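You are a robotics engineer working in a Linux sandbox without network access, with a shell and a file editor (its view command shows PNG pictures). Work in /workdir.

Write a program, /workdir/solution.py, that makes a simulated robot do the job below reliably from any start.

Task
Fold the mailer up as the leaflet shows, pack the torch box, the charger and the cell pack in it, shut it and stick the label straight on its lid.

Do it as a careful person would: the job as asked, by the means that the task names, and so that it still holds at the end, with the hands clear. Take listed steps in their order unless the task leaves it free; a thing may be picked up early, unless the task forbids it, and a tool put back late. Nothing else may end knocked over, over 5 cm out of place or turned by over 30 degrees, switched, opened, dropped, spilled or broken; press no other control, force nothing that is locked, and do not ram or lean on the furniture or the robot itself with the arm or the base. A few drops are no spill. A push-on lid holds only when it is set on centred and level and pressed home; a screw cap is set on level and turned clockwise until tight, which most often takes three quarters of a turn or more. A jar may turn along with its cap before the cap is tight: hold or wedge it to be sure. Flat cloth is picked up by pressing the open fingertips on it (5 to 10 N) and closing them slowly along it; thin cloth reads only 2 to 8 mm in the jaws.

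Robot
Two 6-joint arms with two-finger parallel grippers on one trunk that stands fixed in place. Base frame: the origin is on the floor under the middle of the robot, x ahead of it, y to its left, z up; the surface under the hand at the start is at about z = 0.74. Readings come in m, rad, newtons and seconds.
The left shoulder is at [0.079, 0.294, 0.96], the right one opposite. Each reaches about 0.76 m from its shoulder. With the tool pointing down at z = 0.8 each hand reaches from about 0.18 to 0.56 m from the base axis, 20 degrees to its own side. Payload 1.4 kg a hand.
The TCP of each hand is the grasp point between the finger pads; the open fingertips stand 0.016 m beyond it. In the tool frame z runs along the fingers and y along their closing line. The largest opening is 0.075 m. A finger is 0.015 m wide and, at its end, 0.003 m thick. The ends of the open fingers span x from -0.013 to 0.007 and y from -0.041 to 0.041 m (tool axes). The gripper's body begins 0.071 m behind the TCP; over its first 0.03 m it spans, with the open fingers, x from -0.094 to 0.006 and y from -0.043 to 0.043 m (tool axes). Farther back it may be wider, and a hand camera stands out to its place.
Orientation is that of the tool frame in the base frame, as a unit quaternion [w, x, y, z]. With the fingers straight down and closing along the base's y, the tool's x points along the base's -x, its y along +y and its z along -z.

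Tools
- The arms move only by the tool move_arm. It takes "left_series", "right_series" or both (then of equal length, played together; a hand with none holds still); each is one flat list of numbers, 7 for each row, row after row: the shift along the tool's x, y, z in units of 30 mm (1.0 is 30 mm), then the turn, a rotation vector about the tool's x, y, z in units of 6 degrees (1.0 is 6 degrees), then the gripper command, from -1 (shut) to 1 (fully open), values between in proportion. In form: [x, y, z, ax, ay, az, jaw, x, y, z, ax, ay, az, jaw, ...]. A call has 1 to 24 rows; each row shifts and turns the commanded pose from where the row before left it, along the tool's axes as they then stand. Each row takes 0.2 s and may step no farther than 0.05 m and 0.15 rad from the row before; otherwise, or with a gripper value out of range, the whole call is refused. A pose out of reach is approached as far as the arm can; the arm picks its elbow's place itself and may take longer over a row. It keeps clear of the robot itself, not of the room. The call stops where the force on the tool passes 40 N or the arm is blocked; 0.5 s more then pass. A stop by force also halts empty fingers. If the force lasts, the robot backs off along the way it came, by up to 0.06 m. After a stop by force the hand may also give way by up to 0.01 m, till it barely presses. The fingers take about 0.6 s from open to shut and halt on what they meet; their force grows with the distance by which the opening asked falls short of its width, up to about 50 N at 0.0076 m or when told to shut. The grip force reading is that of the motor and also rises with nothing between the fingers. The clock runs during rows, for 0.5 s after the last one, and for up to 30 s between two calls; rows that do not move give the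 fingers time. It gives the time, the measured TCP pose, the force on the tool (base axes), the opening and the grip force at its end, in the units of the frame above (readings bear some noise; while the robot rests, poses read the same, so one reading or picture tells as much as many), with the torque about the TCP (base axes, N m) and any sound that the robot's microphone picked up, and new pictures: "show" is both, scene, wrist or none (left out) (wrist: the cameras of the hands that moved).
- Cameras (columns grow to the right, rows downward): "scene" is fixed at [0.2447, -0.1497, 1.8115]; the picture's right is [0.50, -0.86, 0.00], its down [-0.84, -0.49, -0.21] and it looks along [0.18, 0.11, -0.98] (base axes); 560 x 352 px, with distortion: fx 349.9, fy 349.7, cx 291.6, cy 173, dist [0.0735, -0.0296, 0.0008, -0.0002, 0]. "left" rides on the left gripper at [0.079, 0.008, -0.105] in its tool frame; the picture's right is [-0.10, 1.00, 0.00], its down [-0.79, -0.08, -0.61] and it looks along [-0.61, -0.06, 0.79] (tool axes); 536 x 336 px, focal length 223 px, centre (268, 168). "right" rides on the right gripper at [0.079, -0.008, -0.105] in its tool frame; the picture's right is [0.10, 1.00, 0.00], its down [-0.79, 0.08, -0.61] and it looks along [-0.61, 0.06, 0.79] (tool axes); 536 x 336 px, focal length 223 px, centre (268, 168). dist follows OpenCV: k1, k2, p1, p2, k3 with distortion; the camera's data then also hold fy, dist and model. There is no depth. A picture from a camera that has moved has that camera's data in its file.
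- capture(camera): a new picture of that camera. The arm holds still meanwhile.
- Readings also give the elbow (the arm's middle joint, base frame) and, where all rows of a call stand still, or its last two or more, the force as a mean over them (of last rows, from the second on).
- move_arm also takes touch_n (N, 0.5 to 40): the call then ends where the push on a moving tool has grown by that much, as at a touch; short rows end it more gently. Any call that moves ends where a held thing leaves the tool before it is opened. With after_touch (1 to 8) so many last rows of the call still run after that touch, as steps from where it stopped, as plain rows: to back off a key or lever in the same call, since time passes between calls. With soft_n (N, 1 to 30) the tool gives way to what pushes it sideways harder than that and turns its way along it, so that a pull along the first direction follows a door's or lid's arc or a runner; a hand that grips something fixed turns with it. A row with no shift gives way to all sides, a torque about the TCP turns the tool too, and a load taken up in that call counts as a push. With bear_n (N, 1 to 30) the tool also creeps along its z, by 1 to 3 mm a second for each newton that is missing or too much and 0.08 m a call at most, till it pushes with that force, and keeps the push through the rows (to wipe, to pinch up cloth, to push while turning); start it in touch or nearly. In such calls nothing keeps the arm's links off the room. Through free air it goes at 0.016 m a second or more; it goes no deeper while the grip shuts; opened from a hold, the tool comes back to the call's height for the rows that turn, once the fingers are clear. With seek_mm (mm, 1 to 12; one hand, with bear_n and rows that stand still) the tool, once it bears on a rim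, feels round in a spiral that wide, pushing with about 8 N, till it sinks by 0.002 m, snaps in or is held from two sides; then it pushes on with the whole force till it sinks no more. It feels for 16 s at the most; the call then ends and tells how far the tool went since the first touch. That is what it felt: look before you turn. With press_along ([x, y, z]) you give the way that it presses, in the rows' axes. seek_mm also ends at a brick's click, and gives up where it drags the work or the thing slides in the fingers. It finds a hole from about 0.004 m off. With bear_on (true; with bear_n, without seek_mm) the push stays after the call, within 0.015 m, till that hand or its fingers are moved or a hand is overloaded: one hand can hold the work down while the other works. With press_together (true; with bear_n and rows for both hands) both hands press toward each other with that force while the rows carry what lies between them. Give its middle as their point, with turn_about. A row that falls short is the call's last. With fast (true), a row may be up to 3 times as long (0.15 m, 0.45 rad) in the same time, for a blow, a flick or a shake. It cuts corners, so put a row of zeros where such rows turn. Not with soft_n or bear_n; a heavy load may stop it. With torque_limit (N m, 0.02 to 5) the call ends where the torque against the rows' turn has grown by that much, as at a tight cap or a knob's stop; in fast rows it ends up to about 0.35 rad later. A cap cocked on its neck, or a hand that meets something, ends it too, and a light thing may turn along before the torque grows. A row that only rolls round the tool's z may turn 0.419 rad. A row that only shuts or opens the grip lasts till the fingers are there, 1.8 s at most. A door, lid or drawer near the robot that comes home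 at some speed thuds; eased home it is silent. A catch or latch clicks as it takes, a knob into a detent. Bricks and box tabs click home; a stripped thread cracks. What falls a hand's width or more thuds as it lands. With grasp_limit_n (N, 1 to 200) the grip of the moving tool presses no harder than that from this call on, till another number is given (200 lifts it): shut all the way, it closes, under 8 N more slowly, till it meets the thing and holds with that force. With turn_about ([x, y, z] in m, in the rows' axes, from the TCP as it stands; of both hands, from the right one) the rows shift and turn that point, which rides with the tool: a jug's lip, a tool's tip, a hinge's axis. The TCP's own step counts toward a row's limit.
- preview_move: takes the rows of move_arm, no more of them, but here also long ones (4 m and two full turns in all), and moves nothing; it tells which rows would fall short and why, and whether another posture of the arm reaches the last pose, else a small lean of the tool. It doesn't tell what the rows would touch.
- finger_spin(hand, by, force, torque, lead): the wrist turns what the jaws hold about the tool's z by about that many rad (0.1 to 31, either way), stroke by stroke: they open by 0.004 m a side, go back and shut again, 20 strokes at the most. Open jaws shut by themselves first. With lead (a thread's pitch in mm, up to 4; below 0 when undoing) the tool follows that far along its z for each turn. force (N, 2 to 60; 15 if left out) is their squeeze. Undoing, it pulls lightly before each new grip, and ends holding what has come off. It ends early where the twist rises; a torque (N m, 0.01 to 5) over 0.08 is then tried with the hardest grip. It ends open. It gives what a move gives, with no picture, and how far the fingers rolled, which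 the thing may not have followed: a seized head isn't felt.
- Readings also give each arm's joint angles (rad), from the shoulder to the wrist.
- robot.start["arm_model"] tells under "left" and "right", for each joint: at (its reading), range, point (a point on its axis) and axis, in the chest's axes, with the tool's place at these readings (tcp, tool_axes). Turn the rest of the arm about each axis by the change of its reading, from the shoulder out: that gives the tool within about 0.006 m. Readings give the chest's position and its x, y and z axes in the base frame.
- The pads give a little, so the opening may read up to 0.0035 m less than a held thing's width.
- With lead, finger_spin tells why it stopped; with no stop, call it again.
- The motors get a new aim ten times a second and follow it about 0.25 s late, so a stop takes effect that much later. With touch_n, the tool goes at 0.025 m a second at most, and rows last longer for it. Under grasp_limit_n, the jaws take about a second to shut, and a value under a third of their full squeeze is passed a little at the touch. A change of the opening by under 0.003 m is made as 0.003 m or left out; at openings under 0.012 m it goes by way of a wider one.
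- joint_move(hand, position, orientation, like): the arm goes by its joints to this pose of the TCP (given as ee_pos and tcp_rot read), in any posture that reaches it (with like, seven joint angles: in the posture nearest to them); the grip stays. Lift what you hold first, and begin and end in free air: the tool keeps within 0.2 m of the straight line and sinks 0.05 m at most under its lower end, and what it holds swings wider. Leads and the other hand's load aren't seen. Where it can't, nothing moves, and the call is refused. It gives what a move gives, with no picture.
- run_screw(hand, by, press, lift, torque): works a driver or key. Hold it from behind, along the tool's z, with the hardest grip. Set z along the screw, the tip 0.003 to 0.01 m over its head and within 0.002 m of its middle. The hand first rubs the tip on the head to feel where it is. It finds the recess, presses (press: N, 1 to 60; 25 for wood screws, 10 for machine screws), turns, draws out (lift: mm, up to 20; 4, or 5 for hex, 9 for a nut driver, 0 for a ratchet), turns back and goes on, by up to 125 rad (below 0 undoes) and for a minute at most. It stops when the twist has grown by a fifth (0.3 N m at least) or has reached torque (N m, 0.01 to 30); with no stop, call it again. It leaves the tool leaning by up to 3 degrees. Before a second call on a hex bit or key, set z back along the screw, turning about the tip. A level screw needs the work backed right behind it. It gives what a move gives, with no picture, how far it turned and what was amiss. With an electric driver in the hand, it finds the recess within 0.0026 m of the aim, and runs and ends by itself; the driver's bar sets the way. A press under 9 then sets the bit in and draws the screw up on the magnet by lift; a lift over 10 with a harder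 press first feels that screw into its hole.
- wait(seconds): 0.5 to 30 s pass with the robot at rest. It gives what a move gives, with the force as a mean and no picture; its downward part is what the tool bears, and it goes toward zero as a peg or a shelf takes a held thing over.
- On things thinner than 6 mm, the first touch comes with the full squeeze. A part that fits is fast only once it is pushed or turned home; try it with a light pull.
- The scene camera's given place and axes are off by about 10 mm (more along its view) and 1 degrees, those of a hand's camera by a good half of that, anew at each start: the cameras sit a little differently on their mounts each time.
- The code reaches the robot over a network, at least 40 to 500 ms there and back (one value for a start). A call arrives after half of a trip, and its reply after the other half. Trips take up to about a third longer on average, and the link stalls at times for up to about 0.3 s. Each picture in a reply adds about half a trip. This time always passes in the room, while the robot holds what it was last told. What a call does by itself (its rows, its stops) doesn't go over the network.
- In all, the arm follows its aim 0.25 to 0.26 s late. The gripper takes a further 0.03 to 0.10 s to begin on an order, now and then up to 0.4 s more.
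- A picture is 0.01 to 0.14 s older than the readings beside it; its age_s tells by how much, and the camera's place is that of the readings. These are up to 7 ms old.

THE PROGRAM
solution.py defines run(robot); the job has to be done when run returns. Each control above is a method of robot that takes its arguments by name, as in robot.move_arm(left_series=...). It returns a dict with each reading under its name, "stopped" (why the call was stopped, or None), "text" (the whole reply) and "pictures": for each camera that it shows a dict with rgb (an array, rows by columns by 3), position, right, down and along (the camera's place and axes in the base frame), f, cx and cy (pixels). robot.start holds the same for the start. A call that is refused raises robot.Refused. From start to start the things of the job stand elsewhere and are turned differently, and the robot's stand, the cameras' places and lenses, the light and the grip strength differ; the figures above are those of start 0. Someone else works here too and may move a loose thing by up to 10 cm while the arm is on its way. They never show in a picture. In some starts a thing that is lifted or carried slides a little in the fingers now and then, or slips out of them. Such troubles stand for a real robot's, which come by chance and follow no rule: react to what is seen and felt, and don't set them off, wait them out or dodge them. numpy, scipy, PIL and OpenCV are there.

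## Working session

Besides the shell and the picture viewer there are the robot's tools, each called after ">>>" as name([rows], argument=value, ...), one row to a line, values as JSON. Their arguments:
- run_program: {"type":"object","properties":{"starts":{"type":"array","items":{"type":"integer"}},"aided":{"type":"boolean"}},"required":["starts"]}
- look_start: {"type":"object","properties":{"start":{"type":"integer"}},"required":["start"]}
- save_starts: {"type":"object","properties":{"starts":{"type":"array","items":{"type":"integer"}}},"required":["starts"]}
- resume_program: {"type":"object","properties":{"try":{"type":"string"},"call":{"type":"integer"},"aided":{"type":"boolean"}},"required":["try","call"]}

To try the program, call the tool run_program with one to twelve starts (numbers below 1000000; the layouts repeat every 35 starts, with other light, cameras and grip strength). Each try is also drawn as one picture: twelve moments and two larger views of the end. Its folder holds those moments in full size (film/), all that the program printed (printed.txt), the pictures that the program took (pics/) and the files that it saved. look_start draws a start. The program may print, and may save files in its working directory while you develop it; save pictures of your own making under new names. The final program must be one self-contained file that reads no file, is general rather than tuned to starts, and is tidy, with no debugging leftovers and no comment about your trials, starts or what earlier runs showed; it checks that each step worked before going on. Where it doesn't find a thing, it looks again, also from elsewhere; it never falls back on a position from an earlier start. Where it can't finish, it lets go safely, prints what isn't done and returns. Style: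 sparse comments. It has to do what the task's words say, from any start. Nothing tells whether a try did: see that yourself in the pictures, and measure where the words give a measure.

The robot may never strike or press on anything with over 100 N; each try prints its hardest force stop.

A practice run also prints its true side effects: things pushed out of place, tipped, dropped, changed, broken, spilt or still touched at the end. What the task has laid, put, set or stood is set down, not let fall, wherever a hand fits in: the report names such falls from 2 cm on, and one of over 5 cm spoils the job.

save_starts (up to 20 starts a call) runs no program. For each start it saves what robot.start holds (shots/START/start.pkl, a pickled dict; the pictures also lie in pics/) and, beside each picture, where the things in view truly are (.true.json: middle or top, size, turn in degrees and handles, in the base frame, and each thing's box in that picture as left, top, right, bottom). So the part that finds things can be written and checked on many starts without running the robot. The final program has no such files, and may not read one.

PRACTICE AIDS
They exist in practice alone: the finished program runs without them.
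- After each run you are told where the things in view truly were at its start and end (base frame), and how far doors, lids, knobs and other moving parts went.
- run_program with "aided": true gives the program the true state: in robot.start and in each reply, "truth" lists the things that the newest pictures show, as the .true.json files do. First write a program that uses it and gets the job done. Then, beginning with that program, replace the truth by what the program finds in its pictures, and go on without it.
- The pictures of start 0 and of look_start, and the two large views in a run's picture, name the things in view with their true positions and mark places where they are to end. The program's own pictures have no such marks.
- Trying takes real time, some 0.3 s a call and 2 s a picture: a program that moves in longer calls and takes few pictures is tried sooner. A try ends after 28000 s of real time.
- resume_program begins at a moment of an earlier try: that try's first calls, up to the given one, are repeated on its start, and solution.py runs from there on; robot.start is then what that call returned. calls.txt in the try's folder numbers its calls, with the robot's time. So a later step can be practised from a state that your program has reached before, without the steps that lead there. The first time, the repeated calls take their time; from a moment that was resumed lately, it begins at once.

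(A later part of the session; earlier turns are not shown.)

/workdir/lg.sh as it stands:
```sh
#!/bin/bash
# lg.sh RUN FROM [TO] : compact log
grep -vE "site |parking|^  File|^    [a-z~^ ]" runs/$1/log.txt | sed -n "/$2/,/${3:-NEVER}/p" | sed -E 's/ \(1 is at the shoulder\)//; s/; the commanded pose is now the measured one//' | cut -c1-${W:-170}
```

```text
start 9: the program ran to its end; ended at 340 s after 210 calls; force stops 0; side effects: sp mailer front is still touched; picture: runs/104_start9/film.png
truly, at the start (base frame, m): mailer middle [0.335, 0.061, 0.741], turned -92.0 degrees; torch box middle [0.37, 0.479, 0.753], turned -96.0 degrees; mailer inside top [0.339, 0.061, 0.743], turned -92.0 degrees; charger middle [0.268, 0.321, 0.751], turned -28.0 degrees; cell pack middle [0.323, -0.251, 0.752], turned -175.0 degrees; label middle [0.483, -0.166, 0.815], turned -111.0 degrees; mailer right front ear middle [0.24, -0.059, 0.741], turned to -0.0 degrees (shut 90.0, open 0.0); mailer right outer wall middle [0.331, -0.069, 0.741], turned to 0.0 degrees (shut 90.0, open 0.0); mailer right wall top middle [0.33, -0.104, 0.741], turned to 0.0 degrees (shut 90.0, open 0.0); mailer right inner wall middle [0.329, -0.138, 0.741], turned to 0.0 degrees (shut 90.0, open 0.0); mailer front wall middle [0.242, 0.063, 0.741], turned to 0.0 degrees (shut 90.0, open 0.0); mailer right back ear middle [0.423, -0.064, 0.741], turned to 0.0 degrees (shut 90.0, open 0.0); mailer left wall top middle [0.339, 0.225, 0.741], turned to 0.0 degrees (shut 90.0, open 0.0); mailer left inner wall middle [0.34, 0.26, 0.741], turned to 0.0 degrees (shut 90.0, open 0.0); mailer left outer wall middle [0.338, 0.191, 0.741], turned to 0.0 degrees (shut 90.0, open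 0.0); mailer back wall middle [0.428, 0.058, 0.741], turned to -0.0 degrees (shut 90.0, open 0.0)
truly, at the end (base frame, m): mailer middle [0.409, 0.095, 0.742], turned -104.0 degrees; mailer inside top [0.413, 0.094, 0.743], turned -104.0 degrees; cell pack middle [0.323, -0.251, 0.752], turned -175.0 degrees; label middle [0.483, -0.166, 0.815], turned -111.0 degrees; mailer left front ear middle [0.4, 0.196, 0.772], turned to 88.4 degrees (shut 90.0, open 0.0); mailer front wall middle [0.35, 0.11, 0.774], turned to 90.3 degrees (shut 90.0, open 0.0); mailer left outer wall middle [0.441, 0.222, 0.742], turned to 0.4 degrees (shut 90.0, open 0.0); mailer left wall top middle [0.449, 0.255, 0.743], turned to 1.0 degrees (shut 90.0, open 0.0); mailer right back ear middle [0.458, -0.015, 0.78], turned to 89.2 degrees (shut 90.0, open 0.0); mailer left back ear middle [0.504, 0.169, 0.78], turned to 91.3 degrees (shut 90.0, open 0.0); mailer left inner wall middle [0.457, 0.289, 0.743], turned to -0.0 degrees (shut 90.0, open 0.0); mailer right front ear middle [0.354, 0.011, 0.772], turned to 89.8 degrees (shut 90.0, open 0.0); mailer right outer wall middle [0.378, -0.031, 0.742], turned to 0.1 degrees (shut 90.0, open 0.0); mailer right wall top middle [0.37, -0.065, 0.742], turned to 0.0 degrees (shut 90.0, open 0.0); mailer right lid wing middle [0.547, -0.052, 0.804], turned to -0.0 degrees (shut 90.0, open 0.0); mailer back wall middle [0.496, 0.074, 0.757], turned to 30.7 degrees (shut 90.0, open 0.0)
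truly, parts that move: mailer right front ear turns from 90 (shut) to 0 (open) degrees: -0 at the start, -0 to 171.1 on the way, 89.8 at the end; mailer right outer wall turns from 90 (shut) to 0 (open) degrees: 0 at the start, 0 to 0.1 on the way, 0.1 at the end; mailer right wall top turns from 90 (shut) to 0 (open) degrees: 0 at the start, 0 to 0 on the way, 0 at the end; mailer right inner wall turns from 90 (shut) to 0 (open) degrees: 0 at the start, 0 to 0 on the way, 0 at the end; mailer front wall turns from 90 (shut) to 0 (open) degrees: 0 at the start, 0 to 123.7 on the way, 90.3 at the end; mailer right back ear turns from 90 (shut) to 0 (open) degrees: 0 at the start, -3 to 172 on the way, 89.2 at the end; mailer left wall top turns from 90 (shut) to 0 (open) degrees: 0 at the start, 0 to 1.1 on the way, 1 at the end; mailer left inner wall turns from 90 (shut) to 0 (open) degrees: 0 at the start, 0 to 0 on the way, -0 at the end
ENDED Stuck('the right arm cannot get through')

start 17: the program ran to its end; ended at 1219 s after 619 calls; force stops 1, the hardest at 56 N; side effects: none; picture: runs/104_start17/film.png
truly, at the start (base frame, m): mailer middle [0.375, 0.008, 0.741], turned -106.0 degrees; torch box middle [0.353, 0.31, 0.753], turned 34.0 degrees; mailer inside top [0.378, 0.007, 0.743], turned -106.0 degrees; charger middle [0.646, 0.305, 0.751], turned -141.0 degrees; cell pack middle [0.312, -0.443, 0.752], turned -22.0 degrees; label middle [0.475, -0.364, 0.815], turned -88.0 degrees; mailer right wall top middle [0.329, -0.151, 0.741], turned to 0.0 degrees (shut 90.0, open 0.0); mailer right inner wall middle [0.32, -0.184, 0.741], turned to 0.0 degrees (shut 90.0, open 0.0); mailer right outer wall middle [0.339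, -0.117, 0.741], turned to 0.0 degrees (shut 90.0, open 0.0); mailer right front ear middle [0.253, -0.085, 0.741], turned to -0.0 degrees (shut 90.0, open 0.0); mailer right back ear middle [0.429, -0.135, 0.741], turned to 0.0 degrees (shut 90.0, open 0.0); mailer front wall middle [0.285, 0.033, 0.741], turned to 0.0 degrees (shut 90.0, open 0.0); mailer left front ear middle [0.32, 0.151, 0.741], turned to -0.0 degrees (shut 90.0, open 0.0); mailer left outer wall middle [0.41, 0.133, 0.741], turned to 0.0 degrees (shut 90.0, open 0.0); mailer left wall top middle [0.42, 0.166, 0.741], turned to 0.0 degrees (shut 90.0, open 0.0); mailer back wall middle [0.464, -0.018, 0.741], turned to -0.0 degrees (shut 90.0, open 0.0)
truly, at the end (base frame, m): mailer middle [0.393, 0.043, 0.741], turned -83.0 degrees; torch box middle [0.372, 0.085, 0.756], turned 103.0 degrees; mailer inside top [0.397, 0.043, 0.743], turned -83.0 degrees; charger middle [0.381, 0.036, 0.754], turned -75.0 degrees; cell pack middle [0.388, -0.006, 0.755], turned 101.0 degrees; label middle [0.475, -0.364, 0.815], turned -88.0 degrees; mailer left lid wing middle [0.42, 0.135, 0.865], turned to 87.6 degrees (shut 90.0, open 0.0); mailer left wall top middle [0.381, 0.137, 0.805], turned to 74.4 degrees (shut 90.0, open 0.0); label feeder middle [0.51, -0.363, 0.777], turned -88.0 degrees; black lead middle [0.374, 0.545, 0.743]; mailer left outer wall middle [0.381, 0.14, 0.773], turned to 89.8 degrees (shut 90.0, open 0.0); mailer left inner wall middle [0.382, 0.133, 0.775], turned to 104.8 degrees (shut 90.0, open 0.0); black plug middle [0.486, 0.517, 0.746], turned -90.0 degrees; mailer tuck flap middle [0.427, 0.047, 0.934], turned to 68.1 degrees (shut 90.0, open 0.0); black plug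 middle [0.486, 0.573, 0.746], turned -90.0 degrees; mailer lid middle [0.454, 0.051, 0.864], turned to 1.1 degrees (shut 90.0, open 0.0)
truly, parts that move: mailer right wall top turns from 90 (shut) to 0 (open) degrees: 0 at the start, 0 to 81.2 on the way, 79.3 at the end; mailer right inner wall turns from 90 (shut) to 0 (open) degrees: 0 at the start, 0 to 109.7 on the way, 100 at the end; mailer right outer wall turns from 90 (shut) to 0 (open) degrees: 0 at the start, 0 to 92.1 on the way, 89.7 at the end; mailer right front ear turns from 90 (shut) to 0 (open) degrees: -0 at the start, -0 to 169.9 on the way, 89.6 at the end; mailer right back ear turns from 90 (shut) to 0 (open) degrees: 0 at the start, -3.2 to 172 on the way, 89.6 at the end; mailer front wall turns from 90 (shut) to 0 (open) degrees: 0 at the start, 0 to 124.2 on the way, 89.9 at the end; mailer left front ear turns from 90 (shut) to 0 (open) degrees: -0 at the start, -0 to 170 on the way, 89.6 at the end; mailer left outer wall turns from 90 (shut) to 0 (open) degrees: 0 at the start, 0 to 91 on the way, 89.8 at the end
ENDED Stuck('could not shut the lid')

start 8: the program ran to its end; ended at 812 s after 498 calls; force stops 0; side effects: sp label is still touched; picture: runs/104_start8/film.png
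truly, at the start (base frame, m): mailer middle [0.306, 0.085, 0.741], turned -89.0 degrees; torch box middle [0.36, 0.394, 0.753], turned -136.0 degrees; mailer inside top [0.31, 0.085, 0.743], turned -89.0 degrees; charger middle [0.475, 0.293, 0.751], turned -142.0 degrees; cell pack middle [0.406, -0.118, 0.752], turned 115.0 degrees; label middle [0.318, -0.386, 0.815], turned -84.0 degrees; mailer right wall top middle [0.309, -0.079, 0.741], turned to 0.0 degrees (shut 90.0, open 0.0); mailer right outer wall middle [0.308, -0.045, 0.741], turned to 0.0 degrees (shut 90.0, open 0.0); mailer right inner wall middle [0.309, -0.114, 0.741], turned to 0.0 degrees (shut 90.0, open 0.0); mailer left back ear middle [0.395, 0.209, 0.741], turned to 0.0 degrees (shut 90.0, open 0.0); mailer left outer wall middle [0.303, 0.215, 0.741], turned to 0.0 degrees (shut 90.0, open 0.0); mailer left wall top middle [0.303, 0.25, 0.741], turned to 0.0 degrees (shut 90.0, open 0.0); mailer left inner wall middle [0.302, 0.284, 0.741], turned to 0.0 degrees (shut 90.0, open 0.0); mailer right back ear middle [0.4, -0.035, 0.741], turned to 0.0 degrees (shut 90.0, open 0.0); mailer right front ear middle [0.216, -0.039, 0.741], turned to -0.0 degrees (shut 90.0, open 0.0); mailer left lid wing middle [0.489, 0.199, 0.741], turned to 0.0 degrees (shut 90.0, open 0.0)
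truly, at the end (base frame, m): label middle [0.432, -0.032, 0.853], turned -83.0 degrees; mailer lid middle [0.402, -0.02, 0.809], turned to 85.9 degrees (shut 90.0, open 0.0); mailer right wall top middle [0.411, -0.115, 0.805], turned to 82.2 degrees (shut 90.0, open 0.0); mailer right inner wall middle [0.411, -0.111, 0.774], turned to 97.1 degrees (shut 90.0, open 0.0); mailer tuck flap middle [0.342, -0.027, 0.786], turned to 92.9 degrees (shut 90.0, open 0.0); mailer right outer wall middle [0.411, -0.118, 0.773], turned to 89.6 degrees (shut 90.0, open 0.0); mailer front wall middle [0.338, -0.028, 0.773], turned to 88.8 degrees (shut 90.0, open 0.0); mailer back wall middle [0.461, -0.013, 0.773], turned to 89.5 degrees (shut 90.0, open 0.0); mailer left wall top middle [0.388, 0.074, 0.805], turned to 81.8 degrees (shut 90.0, open 0.0); mailer left lid wing middle [0.388, 0.065, 0.786], turned to 93.1 degrees (shut 90.0, open 0.0); mailer left inner wall middle [0.388, 0.07, 0.774], turned to 97.5 degrees (shut 90.0, open 0.0); mailer left outer wall middle [0.387, 0.077, 0.773], turned to 89.6 degrees (shut 90.0, open 0.0); black lead middle [0.324, 0.545, 0.743]; label feeder middle [0.353, -0.382, 0.777], turned -84.0 degrees; leaflet middle [0.789, 0.067, 0.873], turned -86.0 degrees
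truly, parts that move: mailer right wall top turns from 90 (shut) to 0 (open) degrees: 0 at the start, 0 to 99.3 on the way, 82.2 at the end; mailer right outer wall turns from 90 (shut) to 0 (open) degrees: 0 at the start, 0 to 90.4 on the way, 89.6 at the end; mailer right inner wall turns from 90 (shut) to 0 (open) degrees: 0 at the start, 0 to 109.5 on the way, 97.1 at the end; mailer left back ear turns from 90 (shut) to 0 (open) degrees: 0 at the start, -2.5 to 172 on the way, 89.6 at the end; mailer left outer wall turns from 90 (shut) to 0 (open) degrees: 0 at the start, 0 to 90.4 on the way, 89.6 at the end; mailer left wall top turns from 90 (shut) to 0 (open) degrees: 0 at the start, -5.5 to 94 on the way, 81.8 at the end; mailer left inner wall turns from 90 (shut) to 0 (open) degrees: 0 at the start, -7.5 to 111.6 on the way, 97.5 at the end; mailer right back ear turns from 90 (shut) to 0 (open) degrees: 0 at the start, -3 to 172 on the way, 89.6 at the end
ENDED Stuck('the flat mailer is not in view')

start 11: the program ran to its end; ended at 1121 s after 668 calls; force stops 0; side effects: none; picture: runs/104_start11/film.png
truly, at the start (base frame, m): mailer middle [0.429, 0.041, 0.741], turned -9.0 degrees; torch box middle [0.506, 0.418, 0.753], turned -31.0 degrees; mailer inside top [0.43, 0.045, 0.743], turned -9.0 degrees; charger middle [0.261, 0.222, 0.751], turned -99.0 degrees; cell pack middle [0.256, -0.198, 0.752], turned -74.0 degrees; label middle [0.375, -0.282, 0.815], turned -53.0 degrees; mailer left front ear middle [0.294, -0.029, 0.741], turned to -0.0 degrees (shut 90.0, open 0.0); mailer front wall middle [0.414, -0.05, 0.741], turned to 0.0 degrees (shut 90.0, open 0.0); label feeder middle [0.403, -0.261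, 0.777], turned -53.0 degrees; mailer left back ear middle [0.324, 0.152, 0.741], turned to 0.0 degrees (shut 90.0, open 0.0); mailer left lid wing middle [0.351, 0.242, 0.741], turned to 0.0 degrees (shut 90.0, open 0.0); mailer left wall top middle [0.267, 0.068, 0.741], turned to 0.0 degrees (shut 90.0, open 0.0); mailer left outer wall middle [0.301, 0.063, 0.741], turned to 0.0 degrees (shut 90.0, open 0.0); mailer left inner wall middle [0.233, 0.074, 0.741], turned to 0.0 degrees (shut 90.0, open 0.0); mailer back wall middle [0.445, 0.133, 0.741], turned to -0.0 degrees (shut 90.0, open 0.0); mailer right front ear middle [0.535, -0.069, 0.741], turned to -0.0 degrees (shut 90.0, open 0.0)
truly, at the end (base frame, m): mailer middle [0.379, 0.036, 0.741], turned -70.0 degrees; torch box middle [0.366, 0.081, 0.756], turned -82.0 degrees; mailer inside top [0.383, 0.037, 0.743], turned -70.0 degrees; charger middle [0.383, 0.023, 0.754], turned -79.0 degrees; cell pack middle [0.396, -0.03, 0.755], turned -77.0 degrees; label middle [0.375, -0.282, 0.815], turned -53.0 degrees; mailer tuck flap middle [0.408, 0.046, 0.939], turned to 55.7 degrees (shut 90.0, open 0.0); mailer back wall middle [0.436, 0.057, 0.773], turned to 91.1 degrees (shut 90.0, open 0.0); mailer right inner wall middle [0.41, -0.05, 0.775], turned to 98.4 degrees (shut 90.0, open 0.0); mailer right outer wall middle [0.413, -0.057, 0.773], turned to 89.6 degrees (shut 90.0, open 0.0); mailer right wall top middle [0.411, -0.054, 0.805], turned to 80.8 degrees (shut 90.0, open 0.0); mailer right lid wing middle [0.441, -0.034, 0.864], turned to 91.8 degrees (shut 90.0, open 0.0); mailer lid middle [0.433, 0.055, 0.864], turned to 1.3 degrees (shut 90.0, open 0.0); mailer left lid wing middle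 [0.382, 0.128, 0.864], turned to 92.5 degrees (shut 90.0, open 0.0); mailer left back ear middle [0.378, 0.137, 0.771], turned to 89.6 degrees (shut 90.0, open 0.0); mailer front wall middle [0.321, 0.015, 0.773], turned to 90.1 degrees (shut 90.0, open 0.0)
truly, parts that move: mailer left front ear turns from 90 (shut) to 0 (open) degrees: -0 at the start, -0 to 169.8 on the way, 89.6 at the end; mailer front wall turns from 90 (shut) to 0 (open) degrees: 0 at the start, 0 to 123.8 on the way, 90.1 at the end; mailer left back ear turns from 90 (shut) to 0 (open) degrees: 0 at the start, -2.9 to 172 on the way, 89.6 at the end; mailer left lid wing turns from 90 (shut) to 0 (open) degrees: 0 at the start, 0 to 172 on the way, 92.5 at the end; mailer left wall top turns from 90 (shut) to 0 (open) degrees: 0 at the start, 0 to 80.4 on the way, 78.2 at the end; mailer left outer wall turns from 90 (shut) to 0 (open) degrees: 0 at the start, 0 to 90.5 on the way, 89.7 at the end; mailer left inner wall turns from 90 (shut) to 0 (open) degrees: 0 at the start, 0 to 114.3 on the way, 101 at the end; mailer back wall turns from 90 (shut) to 0 (open) degrees: -0 at the start, -0 to 136.4 on the way, 91.1 at the end
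ENDED Stuck('could not shut the lid')

start 12: the program ran to its end; ended at 623 s after 369 calls; force stops 0; side effects: sp mailer right back ear is still touched; sp mailer left inner is still touched; sp mailer right front ear is still touched; sp mailer left dust is still touched; picture: runs/104_start12/film.png
truly, at the start (base frame, m): mailer middle [0.386, -0.015, 0.741], turned -125.0 degrees; torch box middle [0.362, 0.207, 0.753], turned 105.0 degrees; mailer inside top [0.39, -0.017, 0.743], turned -125.0 degrees; charger middle [0.484, 0.337, 0.751], turned 22.0 degrees; cell pack middle [0.343, -0.346, 0.752], turned -154.0 degrees; label middle [0.567, -0.434, 0.815], turned -69.0 degrees; mailer right back ear middle [0.392, -0.167, 0.741], turned to 0.0 degrees (shut 90.0, open 0.0); mailer right wall top middle [0.292, -0.15, 0.741], turned to 0.0 degrees (shut 90.0, open 0.0); mailer left front ear middle [0.381, 0.138, 0.741], turned to -0.0 degrees (shut 90.0, open 0.0); mailer right inner wall middle [0.273, -0.178, 0.741], turned to 0.0 degrees (shut 90.0, open 0.0); mailer right outer wall middle [0.312, -0.121, 0.741], turned to 0.0 degrees (shut 90.0, open 0.0); mailer front wall middle [0.31, 0.038, 0.741], turned to 0.0 degrees (shut 90.0, open 0.0); mailer right lid wing middle [0.476, -0.211, 0.741], turned to 0.0 degrees (shut 90.0, open 0.0); mailer left outer wall middle [0.46, 0.092, 0.741], turned to 0.0 degrees (shut 90.0, open 0.0); mailer right front ear middle [0.241, -0.063, 0.741], turned to -0.0 degrees (shut 90.0, open 0.0); mailer left wall top middle [0.48, 0.121, 0.741], turned to 0.0 degrees (shut 90.0, open 0.0)
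truly, at the end (base frame, m): mailer middle [0.4, 0.002, 0.743], turned -87.0 degrees; torch box middle [0.374, 0.341, 0.753], turned 98.0 degrees; charger middle [0.565, 0.383, 0.751], turned 66.0 degrees; cell pack middle [0.343, -0.346, 0.752], turned -154.0 degrees; label middle [0.567, -0.434, 0.815], turned -69.0 degrees; mailer right back ear middle [0.445, -0.087, 0.776], turned to 98.9 degrees (shut 90.0, open 0.0); mailer left lid wing middle [0.461, 0.091, 0.871], turned to 89.1 degrees (shut 90.0, open 0.0); mailer right outer wall middle [0.407, -0.128, 0.742], turned to 0.9 degrees (shut 90.0, open 0.0); mailer left inner wall middle [0.396, 0.094, 0.815], turned to 60.4 degrees (shut 90.0, open 0.0); mailer left wall top middle [0.394, 0.125, 0.805], turned to 40.9 degrees (shut 90.0, open 0.0); mailer right front ear middle [0.352, -0.093, 0.781], turned to 96.2 degrees (shut 90.0, open 0.0); mailer right wall top middle [0.408, -0.163, 0.742], turned to -0.0 degrees (shut 90.0, open 0.0); mailer left outer wall middle [0.395, 0.113, 0.773], turned to 64.9 degrees (shut 90.0, open 0.0); mailer lid middle [0.488, 0.004, 0.863], turned to -3.0 degrees (shut 90.0, open 0.0); mailer back wall middle [0.468, 0.005, 0.774], turned to 79.3 degrees (shut 90.0, open 0.0); mailer right lid wing middle [0.493, -0.106, 0.862], turned to 0.0 degrees (shut 90.0, open 0.0)
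truly, parts that move: mailer right back ear turns from 90 (shut) to 0 (open) degrees: 0 at the start, -1.2 to 172 on the way, 98.9 at the end; mailer right wall top turns from 90 (shut) to 0 (open) degrees: 0 at the start, 0 to 0 on the way, -0 at the end; mailer left front ear turns from 90 (shut) to 0 (open) degrees: -0 at the start, -0 to 170.4 on the way, 105 at the end; mailer right inner wall turns from 90 (shut) to 0 (open) degrees: 0 at the start, 0 to 0 on the way, -0 at the end; mailer right outer wall turns from 90 (shut) to 0 (open) degrees: 0 at the start, 0 to 6 on the way, 0.9 at the end; mailer front wall turns from 90 (shut) to 0 (open) degrees: 0 at the start, -0.1 to 123.6 on the way, 89.9 at the end; mailer right lid wing turns from 90 (shut) to 0 (open) degrees: 0 at the start, 0 to 0 on the way, 0 at the end; mailer left outer wall turns from 90 (shut) to 0 (open) degrees: 0 at the start, 0 to 98.2 on the way, 64.9 at the end
ENDED Stuck('could not lock a side wall')

start 21: the program ran to its end; ended at 87 s after 50 calls; force stops 0; side effects: none; picture: runs/104_start21/film.png
truly, at the start (base frame, m): mailer middle [0.473, -0.128, 0.741], turned -32.0 degrees; torch box middle [0.411, 0.169, 0.753], turned -30.0 degrees; mailer inside top [0.475, -0.125, 0.743], turned -32.0 degrees; charger middle [0.525, 0.283, 0.751], turned -117.0 degrees; cell pack middle [0.376, -0.33, 0.752], turned 97.0 degrees; label middle [0.557, -0.385, 0.815], turned -63.0 degrees; mailer left inner wall middle [0.303, -0.023, 0.741], turned to 0.0 degrees (shut 90.0, open 0.0); mailer left wall top middle [0.332, -0.041, 0.741], turned to 0.0 degrees (shut 90.0, open 0.0); mailer left outer wall middle [0.362, -0.06, 0.741], turned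 to 0.0 degrees (shut 90.0, open 0.0); mailer left back ear middle [0.417, 0.014, 0.741], turned to 0.0 degrees (shut 90.0, open 0.0); mailer left front ear middle [0.32, -0.142, 0.741], turned to -0.0 degrees (shut 90.0, open 0.0); mailer left lid wing middle [0.476, 0.088, 0.741], turned to 0.0 degrees (shut 90.0, open 0.0); mailer front wall middle [0.424, -0.207, 0.741], turned to 0.0 degrees (shut 90.0, open 0.0); mailer back wall middle [0.522, -0.049, 0.741], turned to -0.0 degrees (shut 90.0, open 0.0); mailer right front ear middle [0.528, -0.27, 0.741], turned to -0.0 degrees (shut 90.0, open 0.0); mailer lid middle [0.57, 0.029, 0.741], turned to -0.0 degrees (shut 90.0, open 0.0)
truly, at the end (base frame, m): mailer middle [0.473, -0.128, 0.741], turned -32.0 degrees; torch box middle [0.55, 0.43, 0.753], turned 70.0 degrees; mailer inside top [0.475, -0.125, 0.743], turned -32.0 degrees; charger middle [0.551, 0.367, 0.751], turned -119.0 degrees; cell pack middle [0.376, -0.33, 0.752], turned 97.0 degrees; label middle [0.557, -0.385, 0.815], turned -63.0 degrees; mailer left back ear middle [0.417, 0.014, 0.741], turned to 0.0 degrees (shut 90.0, open 0.0); mailer left lid wing middle [0.476, 0.088, 0.741], turned to 0.0 degrees (shut 90.0, open 0.0); mailer left inner wall middle [0.303, -0.023, 0.741], turned to 0.0 degrees (shut 90.0, open 0.0); mailer left wall top middle [0.332, -0.041, 0.741], turned to 0.0 degrees (shut 90.0, open 0.0); mailer left outer wall middle [0.362, -0.06, 0.741], turned to 0.0 degrees (shut 90.0, open 0.0); mailer back wall middle [0.522, -0.049, 0.741], turned to -0.0 degrees (shut 90.0, open 0.0); mailer lid middle [0.57, 0.029, 0.741], turned to -0.0 degrees (shut 90.0, open 0.0); mailer left front ear middle [0.32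, -0.142, 0.741], turned to -0.0 degrees (shut 90.0, open 0.0); mailer tuck flap middle [0.616, 0.103, 0.741], turned to -0.0 degrees (shut 90.0, open 0.0); mailer front wall middle [0.424, -0.207, 0.741], turned to 0.0 degrees (shut 90.0, open 0.0)
truly, parts that move: mailer left inner wall turns from 90 (shut) to 0 (open) degrees: 0 at the start, 0 to 0 on the way, 0 at the end; mailer left wall top turns from 90 (shut) to 0 (open) degrees: 0 at the start, 0 to 0 on the way, 0 at the end; mailer left outer wall turns from 90 (shut) to 0 (open) degrees: 0 at the start, 0 to 0 on the way, 0 at the end; mailer left back ear turns from 90 (shut) to 0 (open) degrees: 0 at the start, 0 to 0 on the way, 0 at the end; mailer left front ear turns from 90 (shut) to 0 (open) degrees: -0 at the start, -0 to -0 on the way, -0 at the end; mailer left lid wing turns from 90 (shut) to 0 (open) degrees: 0 at the start, 0 to 0 on the way, 0 at the end; mailer front wall turns from 90 (shut) to 0 (open) degrees: 0 at the start, 0 to 0 on the way, 0 at the end; mailer back wall turns from 90 (shut) to 0 (open) degrees: -0 at the start, -0 to -0 on the way, -0 at the end
ENDED Stuck('the left arm cannot get through')

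start 10: the program ran to its end; ended at 770 s after 368 calls; force stops 0; side effects: sp mailer right back ear is still touched; sp mailer right front ear is still touched; sp mailer left dust is still touched; sp mailer left inner is still touched; picture: runs/104_start10/film.png
truly, at the start (base frame, m): mailer middle [0.285, 0.095, 0.741], turned -91.0 degrees; torch box middle [0.4, 0.493, 0.753], turned 12.0 degrees; mailer inside top [0.289, 0.095, 0.743], turned -91.0 degrees; charger middle [0.52, 0.38, 0.751], turned -40.0 degrees; cell pack middle [0.265, -0.315, 0.752], turned 119.0 degrees; label middle [0.544, -0.272, 0.815], turned -62.0 degrees; mailer right wall top middle [0.282, -0.07, 0.741], turned to 0.0 degrees (shut 90.0, open 0.0); mailer right inner wall middle [0.282, -0.104, 0.741], turned to 0.0 degrees (shut 90.0, open 0.0); mailer right outer wall middle [0.283, -0.035, 0.741], turned to 0.0 degrees (shut 90.0, open 0.0); mailer right back ear middle [0.375, -0.029, 0.741], turned to 0.0 degrees (shut 90.0, open 0.0); mailer right front ear middle [0.191, -0.025, 0.741], turned to -0.0 degrees (shut 90.0, open 0.0); mailer right lid wing middle [0.469, -0.019, 0.741], turned to 0.0 degrees (shut 90.0, open 0.0); mailer back wall middle [0.379, 0.093, 0.741], turned to -0.0 degrees (shut 90.0, open 0.0); mailer left outer wall middle [0.288, 0.225, 0.741], turned to 0.0 degrees (shut 90.0, open 0.0); mailer left wall top middle [0.289, 0.26, 0.741], turned to 0.0 degrees (shut 90.0, open 0.0); mailer left front ear middle [0.196, 0.219, 0.741], turned to -0.0 degrees (shut 90.0, open 0.0)
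truly, at the end (base frame, m): mailer middle [0.401, 0.011, 0.744], turned -82.0 degrees; torch box middle [0.4, 0.493, 0.753], turned 12.0 degrees; mailer inside top [0.405, 0.012, 0.745], turned -82.0 degrees; charger middle [0.516, 0.431, 0.751], turned -75.0 degrees; cell pack middle [0.355, -0.319, 0.752], turned -93.0 degrees; label middle [0.544, -0.272, 0.815], turned -62.0 degrees; mailer right back ear middle [0.451, -0.073, 0.775], turned to 100.9 degrees (shut 90.0, open 0.0); mailer left lid wing middle [0.454, 0.105, 0.873], turned to 84.8 degrees (shut 90.0, open 0.0); mailer right outer wall middle [0.418, -0.117, 0.742], turned to 1.4 degrees (shut 90.0, open 0.0); mailer left inner wall middle [0.39, 0.097, 0.818], turned to 61.1 degrees (shut 90.0, open 0.0); mailer left wall top middle [0.386, 0.128, 0.809], turned to 36.8 degrees (shut 90.0, open 0.0); mailer right front ear middle [0.36, -0.088, 0.782], turned to 95.8 degrees (shut 90.0, open 0.0); mailer left outer wall middle [0.387, 0.119, 0.776], turned to 69.4 degrees (shut 90.0, open 0.0); mailer right wall top middle [0.423, -0.152, 0.742], turned to -0.0 degrees (shut 90.0, open 0.0); mailer back wall middle [0.466, 0.019, 0.775], turned to 82.4 degrees (shut 90.0, open 0.0); mailer lid middle [0.488, 0.02, 0.864], turned to -9.0 degrees (shut 90.0, open 0.0)
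truly, parts that move: mailer right wall top turns from 90 (shut) to 0 (open) degrees: 0 at the start, 0 to 0 on the way, -0 at the end; mailer right inner wall turns from 90 (shut) to 0 (open) degrees: 0 at the start, 0 to 0 on the way, -0 at the end; mailer right outer wall turns from 90 (shut) to 0 (open) degrees: 0 at the start, 0 to 6.7 on the way, 1.4 at the end; mailer right back ear turns from 90 (shut) to 0 (open) degrees: 0 at the start, -2.6 to 172 on the way, 100.9 at the end; mailer right front ear turns from 90 (shut) to 0 (open) degrees: -0 at the start, -0 to 170.4 on the way, 95.8 at the end; mailer right lid wing turns from 90 (shut) to 0 (open) degrees: 0 at the start, 0 to 0 on the way, -0 at the end; mailer back wall turns from 90 (shut) to 0 (open) degrees: -0 at the start, -0 to 135.8 on the way, 82.4 at the end; mailer left outer wall turns from 90 (shut) to 0 (open) degrees: 0 at the start, 0 to 96.5 on the way, 69.4 at the end
ENDED Stuck('could not lock a side wall')

start 31: the program ran to its end; ended at 405 s after 232 calls; force stops 0; side effects: none; picture: runs/104_start31/film.png
truly, at the start (base frame, m): mailer middle [0.265, 0.117, 0.741], turned -83.0 degrees; torch box middle [0.315, 0.471, 0.753], turned -140.0 degrees; mailer inside top [0.269, 0.117, 0.743], turned -83.0 degrees; charger middle [0.402, 0.433, 0.751], turned 151.0 degrees; cell pack middle [0.234, -0.168, 0.752], turned 101.0 degrees; label middle [0.363, -0.217, 0.815], turned -53.0 degrees; mailer right outer wall middle [0.282, -0.012, 0.741], turned to 0.0 degrees (shut 90.0, open 0.0); mailer right wall top middle [0.286, -0.047, 0.741], turned to 0.0 degrees (shut 90.0, open 0.0); mailer right inner wall middle [0.29, -0.081, 0.741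], turned to 0.0 degrees (shut 90.0, open 0.0); mailer right front ear middle [0.19, -0.016, 0.741], turned to -0.0 degrees (shut 90.0, open 0.0); mailer right back ear middle [0.372, 0.007, 0.741], turned to 0.0 degrees (shut 90.0, open 0.0); mailer front wall middle [0.173, 0.105, 0.741], turned to 0.0 degrees (shut 90.0, open 0.0); mailer back wall middle [0.358, 0.128, 0.741], turned to -0.0 degrees (shut 90.0, open 0.0); label feeder middle [0.391, -0.196, 0.777], turned -53.0 degrees; mailer left back ear middle [0.341, 0.25, 0.741], turned to 0.0 degrees (shut 90.0, open 0.0); mailer left outer wall middle [0.249, 0.246, 0.741], turned to 0.0 degrees (shut 90.0, open 0.0)
truly, at the end (base frame, m): mailer middle [0.248, 0.077, 0.742], turned -41.0 degrees; torch box middle [0.332, 0.535, 0.753], turned 130.0 degrees; charger middle [0.444, 0.539, 0.751], turned 122.0 degrees; cell pack middle [0.46, -0.336, 0.752], turned -94.0 degrees; label middle [0.363, -0.217, 0.815], turned -53.0 degrees; mailer front wall middle [0.187, 0.008, 0.742], turned to 1.1 degrees (shut 90.0, open 0.0); mailer right front ear middle [0.279, -0.072, 0.743], turned to 1.0 degrees (shut 90.0, open 0.0); mailer right outer wall middle [0.346, -0.008, 0.742], turned to 0.0 degrees (shut 90.0, open 0.0); mailer left lid wing middle [0.273, 0.273, 0.812], turned to 9.3 degrees (shut 90.0, open 0.0); mailer right wall top middle [0.372, -0.031, 0.742], turned to 0.0 degrees (shut 90.0, open 0.0); mailer back wall middle [0.306, 0.144, 0.758], turned to 32.4 degrees (shut 90.0, open 0.0); mailer right back ear middle [0.397, 0.062, 0.758], turned to 0.0 degrees (shut 90.0, open 0.0); mailer right inner wall middle [0.398, -0.054, 0.742], turned to 0.0 degrees (shut 90.0, open 0.0);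 mailer tuck flap middle [0.405, 0.257, 0.856], turned to -0.5 degrees (shut 90.0, open 0.0); mailer left back ear middle [0.212, 0.221, 0.762], turned to 10.9 degrees (shut 90.0, open 0.0); mailer lid middle [0.357, 0.201, 0.808], turned to 0.6 degrees (shut 90.0, open 0.0)
truly, parts that move: mailer right outer wall turns from 90 (shut) to 0 (open) degrees: 0 at the start, 0 to 0 on the way, 0 at the end; mailer right wall top turns from 90 (shut) to 0 (open) degrees: 0 at the start, 0 to 0 on the way, 0 at the end; mailer right inner wall turns from 90 (shut) to 0 (open) degrees: 0 at the start, 0 to 0 on the way, 0 at the end; mailer right front ear turns from 90 (shut) to 0 (open) degrees: -0 at the start, -0 to 1 on the way, 1 at the end; mailer right back ear turns from 90 (shut) to 0 (open) degrees: 0 at the start, 0 to 0 on the way, 0 at the end; mailer front wall turns from 90 (shut) to 0 (open) degrees: 0 at the start, 0 to 1.1 on the way, 1.1 at the end; mailer back wall turns from 90 (shut) to 0 (open) degrees: -0 at the start, -0 to 48.2 on the way, 32.4 at the end; mailer left back ear turns from 90 (shut) to 0 (open) degrees: 0 at the start, -0.9 to 54.7 on the way, 10.9 at the end
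ENDED Stuck('the left arm cannot get through')

start 2: the program ran to its end; ended at 754 s after 376 calls; force stops 7, the hardest at 49 N; side effects: sp mailer right back ear is still touched; sp mailer right front ear is still touched; picture: runs/104_start2/film.png
truly, at the start (base frame, m): mailer middle [0.336, 0.163, 0.741], turned -119.0 degrees; torch box middle [0.293, 0.424, 0.753], turned 32.0 degrees; mailer inside top [0.339, 0.161, 0.743], turned -119.0 degrees; charger middle [0.584, 0.303, 0.751], turned -155.0 degrees; cell pack middle [0.312, -0.197, 0.752], turned -94.0 degrees; label middle [0.456, -0.188, 0.815], turned -117.0 degrees; mailer right inner wall middle [0.239, -0.012, 0.741], turned to 0.0 degrees (shut 90.0, open 0.0); mailer right wall top middle [0.256, 0.018, 0.741], turned to 0.0 degrees (shut 90.0, open 0.0); mailer left front ear middle [0.315, 0.314, 0.741], turned to -0.0 degrees (shut 90.0, open 0.0); mailer front wall middle [0.255, 0.207, 0.741], turned to 0.0 degrees (shut 90.0, open 0.0); mailer right outer wall middle [0.273, 0.049, 0.741], turned to 0.0 degrees (shut 90.0, open 0.0); mailer right back ear middle [0.357, 0.011, 0.741], turned to 0.0 degrees (shut 90.0, open 0.0); mailer left outer wall middle [0.399, 0.276, 0.741], turned to 0.0 degrees (shut 90.0, open 0.0); mailer left wall top middle [0.416, 0.307, 0.741], turned to 0.0 degrees (shut 90.0, open 0.0); mailer right front ear middle [0.196, 0.1, 0.741], turned to -0.0 degrees (shut 90.0, open 0.0); mailer left inner wall middle [0.432, 0.337, 0.741], turned to 0.0 degrees (shut 90.0, open 0.0)
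truly, at the end (base frame, m): mailer middle [0.379, 0.073, 0.741], turned -94.0 degrees; charger middle [0.503, 0.52, 0.751], turned -64.0 degrees; cell pack middle [0.309, -0.215, 0.752], turned -37.0 degrees; label middle [0.456, -0.188, 0.815], turned -117.0 degrees; mailer left lid wing middle [0.463, 0.162, 0.868], turned to 72.4 degrees (shut 90.0, open 0.0); mailer right outer wall middle [0.371, -0.057, 0.742], turned to 0.2 degrees (shut 90.0, open 0.0); mailer left inner wall middle [0.386, 0.176, 0.822], turned to 59.0 degrees (shut 90.0, open 0.0); mailer right front ear middle [0.322, -0.009, 0.78], turned to 109.5 degrees (shut 90.0, open 0.0); mailer left back ear middle [0.427, 0.165, 0.777], turned to 90.2 degrees (shut 90.0, open 0.0); mailer left wall top middle [0.388, 0.201, 0.801], turned to 22.7 degrees (shut 90.0, open 0.0); mailer right wall top middle [0.368, -0.092, 0.742], turned to -0.0 degrees (shut 90.0, open 0.0); mailer back wall middle [0.448, 0.068, 0.772], turned to 77.0 degrees (shut 90.0, open 0.0); mailer left outer wall middle [0.387, 0.186, 0.77], turned to 62.0 degrees (shut 90.0, open 0.0); mailer lid middle [0.477, 0.066, 0.858], turned to -9.4 degrees (shut 90.0, open 0.0); mailer right lid wing middle [0.471, -0.044, 0.859], turned to -0.0 degrees (shut 90.0, open 0.0); mailer right inner wall middle [0.366, -0.126, 0.742], turned to -0.0 degrees (shut 90.0, open 0.0)
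truly, parts that move: mailer right inner wall turns from 90 (shut) to 0 (open) degrees: 0 at the start, 0 to 0 on the way, -0 at the end; mailer right wall top turns from 90 (shut) to 0 (open) degrees: 0 at the start, 0 to 0 on the way, -0 at the end; mailer left front ear turns from 90 (shut) to 0 (open) degrees: -0 at the start, -0 to 170.3 on the way, 88.3 at the end; mailer front wall turns from 90 (shut) to 0 (open) degrees: 0 at the start, 0 to 123.7 on the way, 63.8 at the end; mailer right outer wall turns from 90 (shut) to 0 (open) degrees: 0 at the start, 0 to 6.9 on the way, 0.2 at the end; mailer right back ear turns from 90 (shut) to 0 (open) degrees: 0 at the start, -3.4 to 172 on the way, 111 at the end; mailer left outer wall turns from 90 (shut) to 0 (open) degrees: 0 at the start, 0 to 97.7 on the way, 62 at the end; mailer left wall top turns from 90 (shut) to 0 (open) degrees: 0 at the start, -12.9 to 48 on the way, 22.7 at the end
ENDED Stuck('could not lock a side wall')
```

```bash
cd /workdir; for s in 1 4 7 9 17 8 11 12 21 10 31 2; do echo "--- $s: $(grep -c OVERRIDE runs/104_start$s/log.txt) overrides; $(grep '^==' runs/104_start$s/log.txt | awk '{printf "%s%s ", $2,$3}') $(grep '^==' runs/104_start$s/log.txt | tail -1 | grep -o 'real=.*')"; done; for s in 1 4 7 17 8 11 12 10 2; do echo "--- $s"; W=200 ./lg.sh 104_start$s '== ears' '== upright' | grep -E "ear held|swung|palm|OVERR|!" | sed -E 's/eLF=[0-9]+ //; s/eLB=[0-9]+ //' | cut -c1-175; done
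```

```text
--- 1: 6 overrides; survey#8 parked#43 back#117 front#137 ears#178 upright#197 left#281 right#317 packed#404 shut#522 label#582  real=2500 cpu=74
--- 4: 7 overrides; survey#11 parked#64 back#254 front#275 ears#324 upright#343  real=1173 cpu=49
--- 7: 17 overrides; survey#8 parked#27 back#118 front#140 ears#177 upright#197 left#260 right#297 packed#381  real=1639 cpu=48
--- 9: 0 overrides; survey#11 parked#47 back#134 front#156 ears#198  real=629 cpu=30
--- 17: 12 overrides; survey#8 parked#44 back#144 front#165 ears#206 upright#226 left#292 right#330 packed#412  real=1753 cpu=51
--- 8: 3 overrides; survey#8 parked#44 back#114 front#135 ears#174 upright#193 left#218 right#250 packed#340 shut#463  real=1512 cpu=59
--- 11: 10 overrides; survey#11 parked#66 back#184 front#205 ears#244 upright#276 left#370 right#406 packed#489  real=1880 cpu=56
--- 12: 5 overrides; survey#8 parked#58 back#173 front#194 ears#236 upright#256  real=778 cpu=37
--- 21: 0 overrides; survey#8 parked#44  real=122 cpu=16
--- 10: 4 overrides; survey#66 parked#102 back#176 front#197 ears#237 upright#256  real=911 cpu=42
--- 31: 1 overrides; survey#66 parked#149  real=387 cpu=31
--- 2: 3 overrides; survey#66 parked#107 back#180 front#201 ears#242 upright#262  real=923 cpu=43
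--- 1
#188 ear held (5, 0, 40) r lean 15 floorz 2 tip 94 44 30 F -1 -0 0 w2.2 | F=88 B=58 eRF=90 eRB=90 (435 26 -94)
#189 swung r lean 24 floorz 2 tip 93 40 27 F -1 2 3 w2.2 | F=88 B=66 eRF=90 eRB=89 (436 26 -94)
#190 swung r lean 34 floorz 2 tip 94 37 23 F 1 -1 2 w2.2 | F=88 B=76 eRF=90 eRB=90 (436 26 -94)
#191 swung r lean 43 floorz 2 tip 93 34 19 F -1 1 1 w2.2 | F=88 B=86 eRF=90 eRB=90 (437 27 -94)
#192 swung r lean 53 floorz 5 tip 91 33 17 F 0 -1 5 w2.2 | F=90 B=92 eRF=90 eRB=90 (438 28 -94)
#196 palm r lean 52 floorz 2 tip 91 27 10 F -2 -0 16 w2.2 | F=89 B=92 eRF=90 eRB=90 (437 28 -94)
--- 4
#334 ear held (7, 3, 40) r lean 5 floorz 4 tip 95 49 32 F 1 -1 1 w2.1 | F=88 B=49 eRF=91 eRB=89 wR=14 (419 89 -103)
#335 swung r lean 16 floorz 3 tip 94 42 28 F -1 1 3 w2.1 | F=88 B=60 eRF=91 eRB=90 wR=14 (419 90 -103)
#336 swung r lean 28 floorz 3 tip 95 36 23 F -2 2 3 w2.1 | F=87 B=72 eRF=91 eRB=90 wR=14 (419 90 -103)
#337 swung r lean 41 floorz 3 tip 95 33 18 F -0 -1 4 w2.1 | F=87 B=85 eRF=91 eRB=90 wR=14 (420 90 -102)
#338 swung r lean 52 floorz 5 tip 93 30 14 F 0 -0 7 w2.1 | F=89 B=92 eRF=91 eRB=90 wR=14 (421 92 -102)
   OVERRIDE wR M
#342 palm r lean 51 floorz 3 tip 95 26 9 F 1 -1 15 w2.1 | F=88 B=92 eRF=91 eRB=90 wR=14 (420 92 -102)
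--- 7
#188 ear held (7, 9, 40) r lean 1 floorz 3 tip 97 50 28 F -0 -0 0 w2.2 | F=88 B=45 eRF=91 eRB=89 (423 40 -93)
#189 swung r lean 13 floorz 2 tip 96 42 23 F -3 4 -0 w2.2 | F=88 B=57 eRF=91 eRB=89 (423 40 -94)
#190 swung r lean 26 floorz 2 tip 96 36 17 F -3 3 2 w2.2 | F=88 B=70 eRF=91 eRB=89 (423 40 -94)
#191 swung r lean 39 floorz 2 tip 96 30 11 F -2 3 2 w2.2 | F=88 B=83 eRF=91 eRB=89 (422 39 -94)
#192 swung r lean 50 floorz 6 tip 97 26 9 F 1 4 16 w2.4 | F=89 B=89 eRF=90 eRB=89 floor=2 (421 39 -95)
   OVERRIDE M
#196 palm r lean 50 floorz 6 tip 94 30 7 F -1 6 18 w2.4 | F=89 B=89 eRF=89 eRB=89 floor=2 (421 39 -95)
--- 17
#217 ear held (5, 0, 40) r lean -0 floorz 2 tip 96 49 27 F 0 -0 -0 w2.0 | F=88 B=43 eRF=90 eRB=89 (416 25 -95)
#218 swung r lean 13 floorz 2 tip 97 44 23 F -0 -0 0 w2.0 | F=88 B=56 eRF=90 eRB=89 (416 25 -96)
#219 swung r lean 26 floorz 2 tip 96 37 18 F -2 3 0 w2.0 | F=88 B=69 eRF=90 eRB=89 (415 24 -96)
#220 swung r lean 39 floorz 2 tip 98 34 13 F -4 3 -0 w2.0 | F=88 B=83 eRF=90 eRB=88 (415 24 -96)
#221 swung r lean 52 floorz 10 tip 95 33 14 F 3 -1 11 w2.0 | F=90 B=91 eRF=90 eRB=89 floor=4 (417 25 -96)
   OVERRIDE M
#225 palm r lean 52 floorz 10 tip 96 32 12 F -0 2 22 w2.0 | = (417 25 -96)
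--- 8
#184 ear held (7, 3, 40) r lean 1 floorz 3 tip 97 46 29 F 1 -2 -1 w2.2 | F=88 B=46 eRF=89 eRB=90 (425 25 -95)
#185 swung r lean 13 floorz 2 tip 95 41 25 F -2 3 1 w2.2 | F=88 B=58 eRF=89 eRB=89 (424 25 -95)
#186 swung r lean 26 floorz 2 tip 96 37 20 F -4 3 2 w2.2 | F=88 B=71 eRF=89 eRB=89 (424 25 -95)
#187 swung r lean 40 floorz 2 tip 96 31 14 F -2 4 2 w2.2 | F=88 B=85 eRF=89 eRB=89 (424 24 -95)
#188 swung r lean 52 floorz 6 tip 96 30 14 F 1 2 12 w2.5 | F=90 B=88 eRF=89 eRB=88 floor=2 (424 25 -96)
#192 palm r lean 51 floorz 6 tip 92 31 12 F 0 3 18 w2.2 | F=90 B=88 eRF=88 eRB=88 floor=2 (423 25 -96)
--- 11
   ! #251 right hand : row 18 (row 18: joint 4 at its end; short by 0.012 m and 0.017 rad)
#256 ear held (7, 9, 40) r lean -7 floorz 1 tip 80 40 46 F -4 -2 6 w0.0 | F=86 B=42 eRF=89 eRB=106 (422 85 -99)
   ! #257 right hand : row 8 (row 8: joint 4 at its end; short by 0.01 m and 0.0 rad)
   ! #261 right hand : row 1 (row 1: joint 4 at its end; short by 0.022 m and 0.052 rad)
   ! #262 right hand : row 1 (row 1: joint 4 at its end; short by 0.006 m and 0.035 rad)
   ! #263 right hand : row 1 (row 1: joint 4 at its end; short by 0.007 m and 0.035 rad)
#267 ear held (7, 9, 40) r lean -3 floorz 1 tip 90 58 39 F 0 -0 -1 w2.2 | F=86 B=42 eRF=89 eRB=89 (421 85 -99)
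#268 swung r lean 5 floorz 11 tip 120 9 21 F -4 3 -0 w2.2 | F=92 B=50 eRF=89 eRB=89 floor=5 (416 85 -99)
#269 swung r lean 22 floorz 0 tip 100 12 27 F -3 4 3 w2.2 | F=90 B=67 eRF=89 eRB=88 (405 86 -101)
#270 swung r lean 36 floorz 0 tip 99 5 21 F -3 3 3 w2.2 | F=90 B=81 eRF=89 eRB=87 (403 85 -101)
#271 swung r lean 49 floorz 4 tip 100 2 20 F -2 6 12 w2.2 | F=91 B=85 eRF=90 eRB=87 floor=2 (402 84 -102)
#275 palm r lean 49 floorz 4 tip 95 24 19 F -2 7 14 w2.2 | F=92 B=85 eRF=90 eRB=87 floor=2 (402 84 -102)
--- 12
#247 ear held (7, 3, 200) r lean -0 floorz 1 tip 96 49 28 F 1 -0 -0 w2.2 | F=89 B=45 eRF=90 eRB=89 (428 9 -98)
#248 swung r lean 13 floorz 1 tip 94 42 24 F -3 5 0 w2.2 | F=89 B=58 eRF=90 eRB=90 (428 8 -98)
#249 swung r lean 26 floorz 1 tip 94 37 19 F -2 4 -0 w2.2 | F=89 B=71 eRF=90 eRB=89 (428 8 -98)
#250 swung r lean 39 floorz 1 tip 95 33 12 F -2 4 0 w2.2 | F=89 B=84 eRF=90 eRB=90 (428 8 -98)
#251 swung r lean 51 floorz 5 tip 95 31 12 F 3 0 13 w2.2 | F=90 B=90 eRF=90 eRB=90 floor=2 (426 8 -99)
#255 palm r lean 51 floorz 5 tip 94 33 12 F 2 3 22 w2.2 | F=90 B=89 eRF=90 eRB=90 floor=2 (426 8 -98)
--- 10
#247 ear held (7, 9, 40) r lean -0 floorz 2 tip 96 52 33 F -0 1 1 w2.1 | F=89 B=44 eRF=90 eRB=90 (425 19 -95)
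#248 swung r lean 13 floorz 2 tip 95 45 30 F -3 4 4 w2.1 | F=89 B=57 eRF=90 eRB=90 (425 19 -95)
#249 swung r lean 26 floorz 2 tip 95 39 25 F -3 1 6 w2.1 | F=89 B=71 eRF=90 eRB=90 (425 19 -95)
#250 swung r lean 39 floorz 2 tip 95 34 18 F -0 -1 6 w2.1 | F=89 B=84 eRF=90 eRB=90 (425 19 -95)
#251 swung r lean 52 floorz 2 tip 93 30 13 F 1 2 11 w2.1 | F=90 B=92 eRF=90 eRB=90 (425 19 -95)
#255 palm r lean 52 floorz 2 tip 93 30 11 F 1 2 17 w2.1 | = (425 19 -95)
--- 2
#253 ear held (5, 0, 40) r lean 4 floorz 1 tip 97 49 28 F 1 -1 -0 w2.2 | F=89 B=46 eRF=90 eRB=89 (403 108 -104)
#254 swung r lean 16 floorz 1 tip 95 43 24 F -5 3 -0 w2.2 | F=89 B=57 eRF=90 eRB=90 (403 108 -105)
#255 swung r lean 28 floorz 1 tip 96 40 19 F -4 2 -0 w2.2 | F=89 B=70 eRF=90 eRB=90 (403 108 -104)
#256 swung r lean 40 floorz 0 tip 95 35 14 F -2 1 0 w2.2 | F=89 B=82 eRF=90 eRB=90 (403 108 -105)
#257 swung r lean 52 floorz 7 tip 94 32 14 F 1 -1 8 w2.2 | F=92 B=91 eRF=91 eRB=90 floor=3 (402 109 -104)
#261 palm r lean 51 floorz 6 tip 92 29 10 F 1 -0 16 w2.2 | = (402 109 -104)
```

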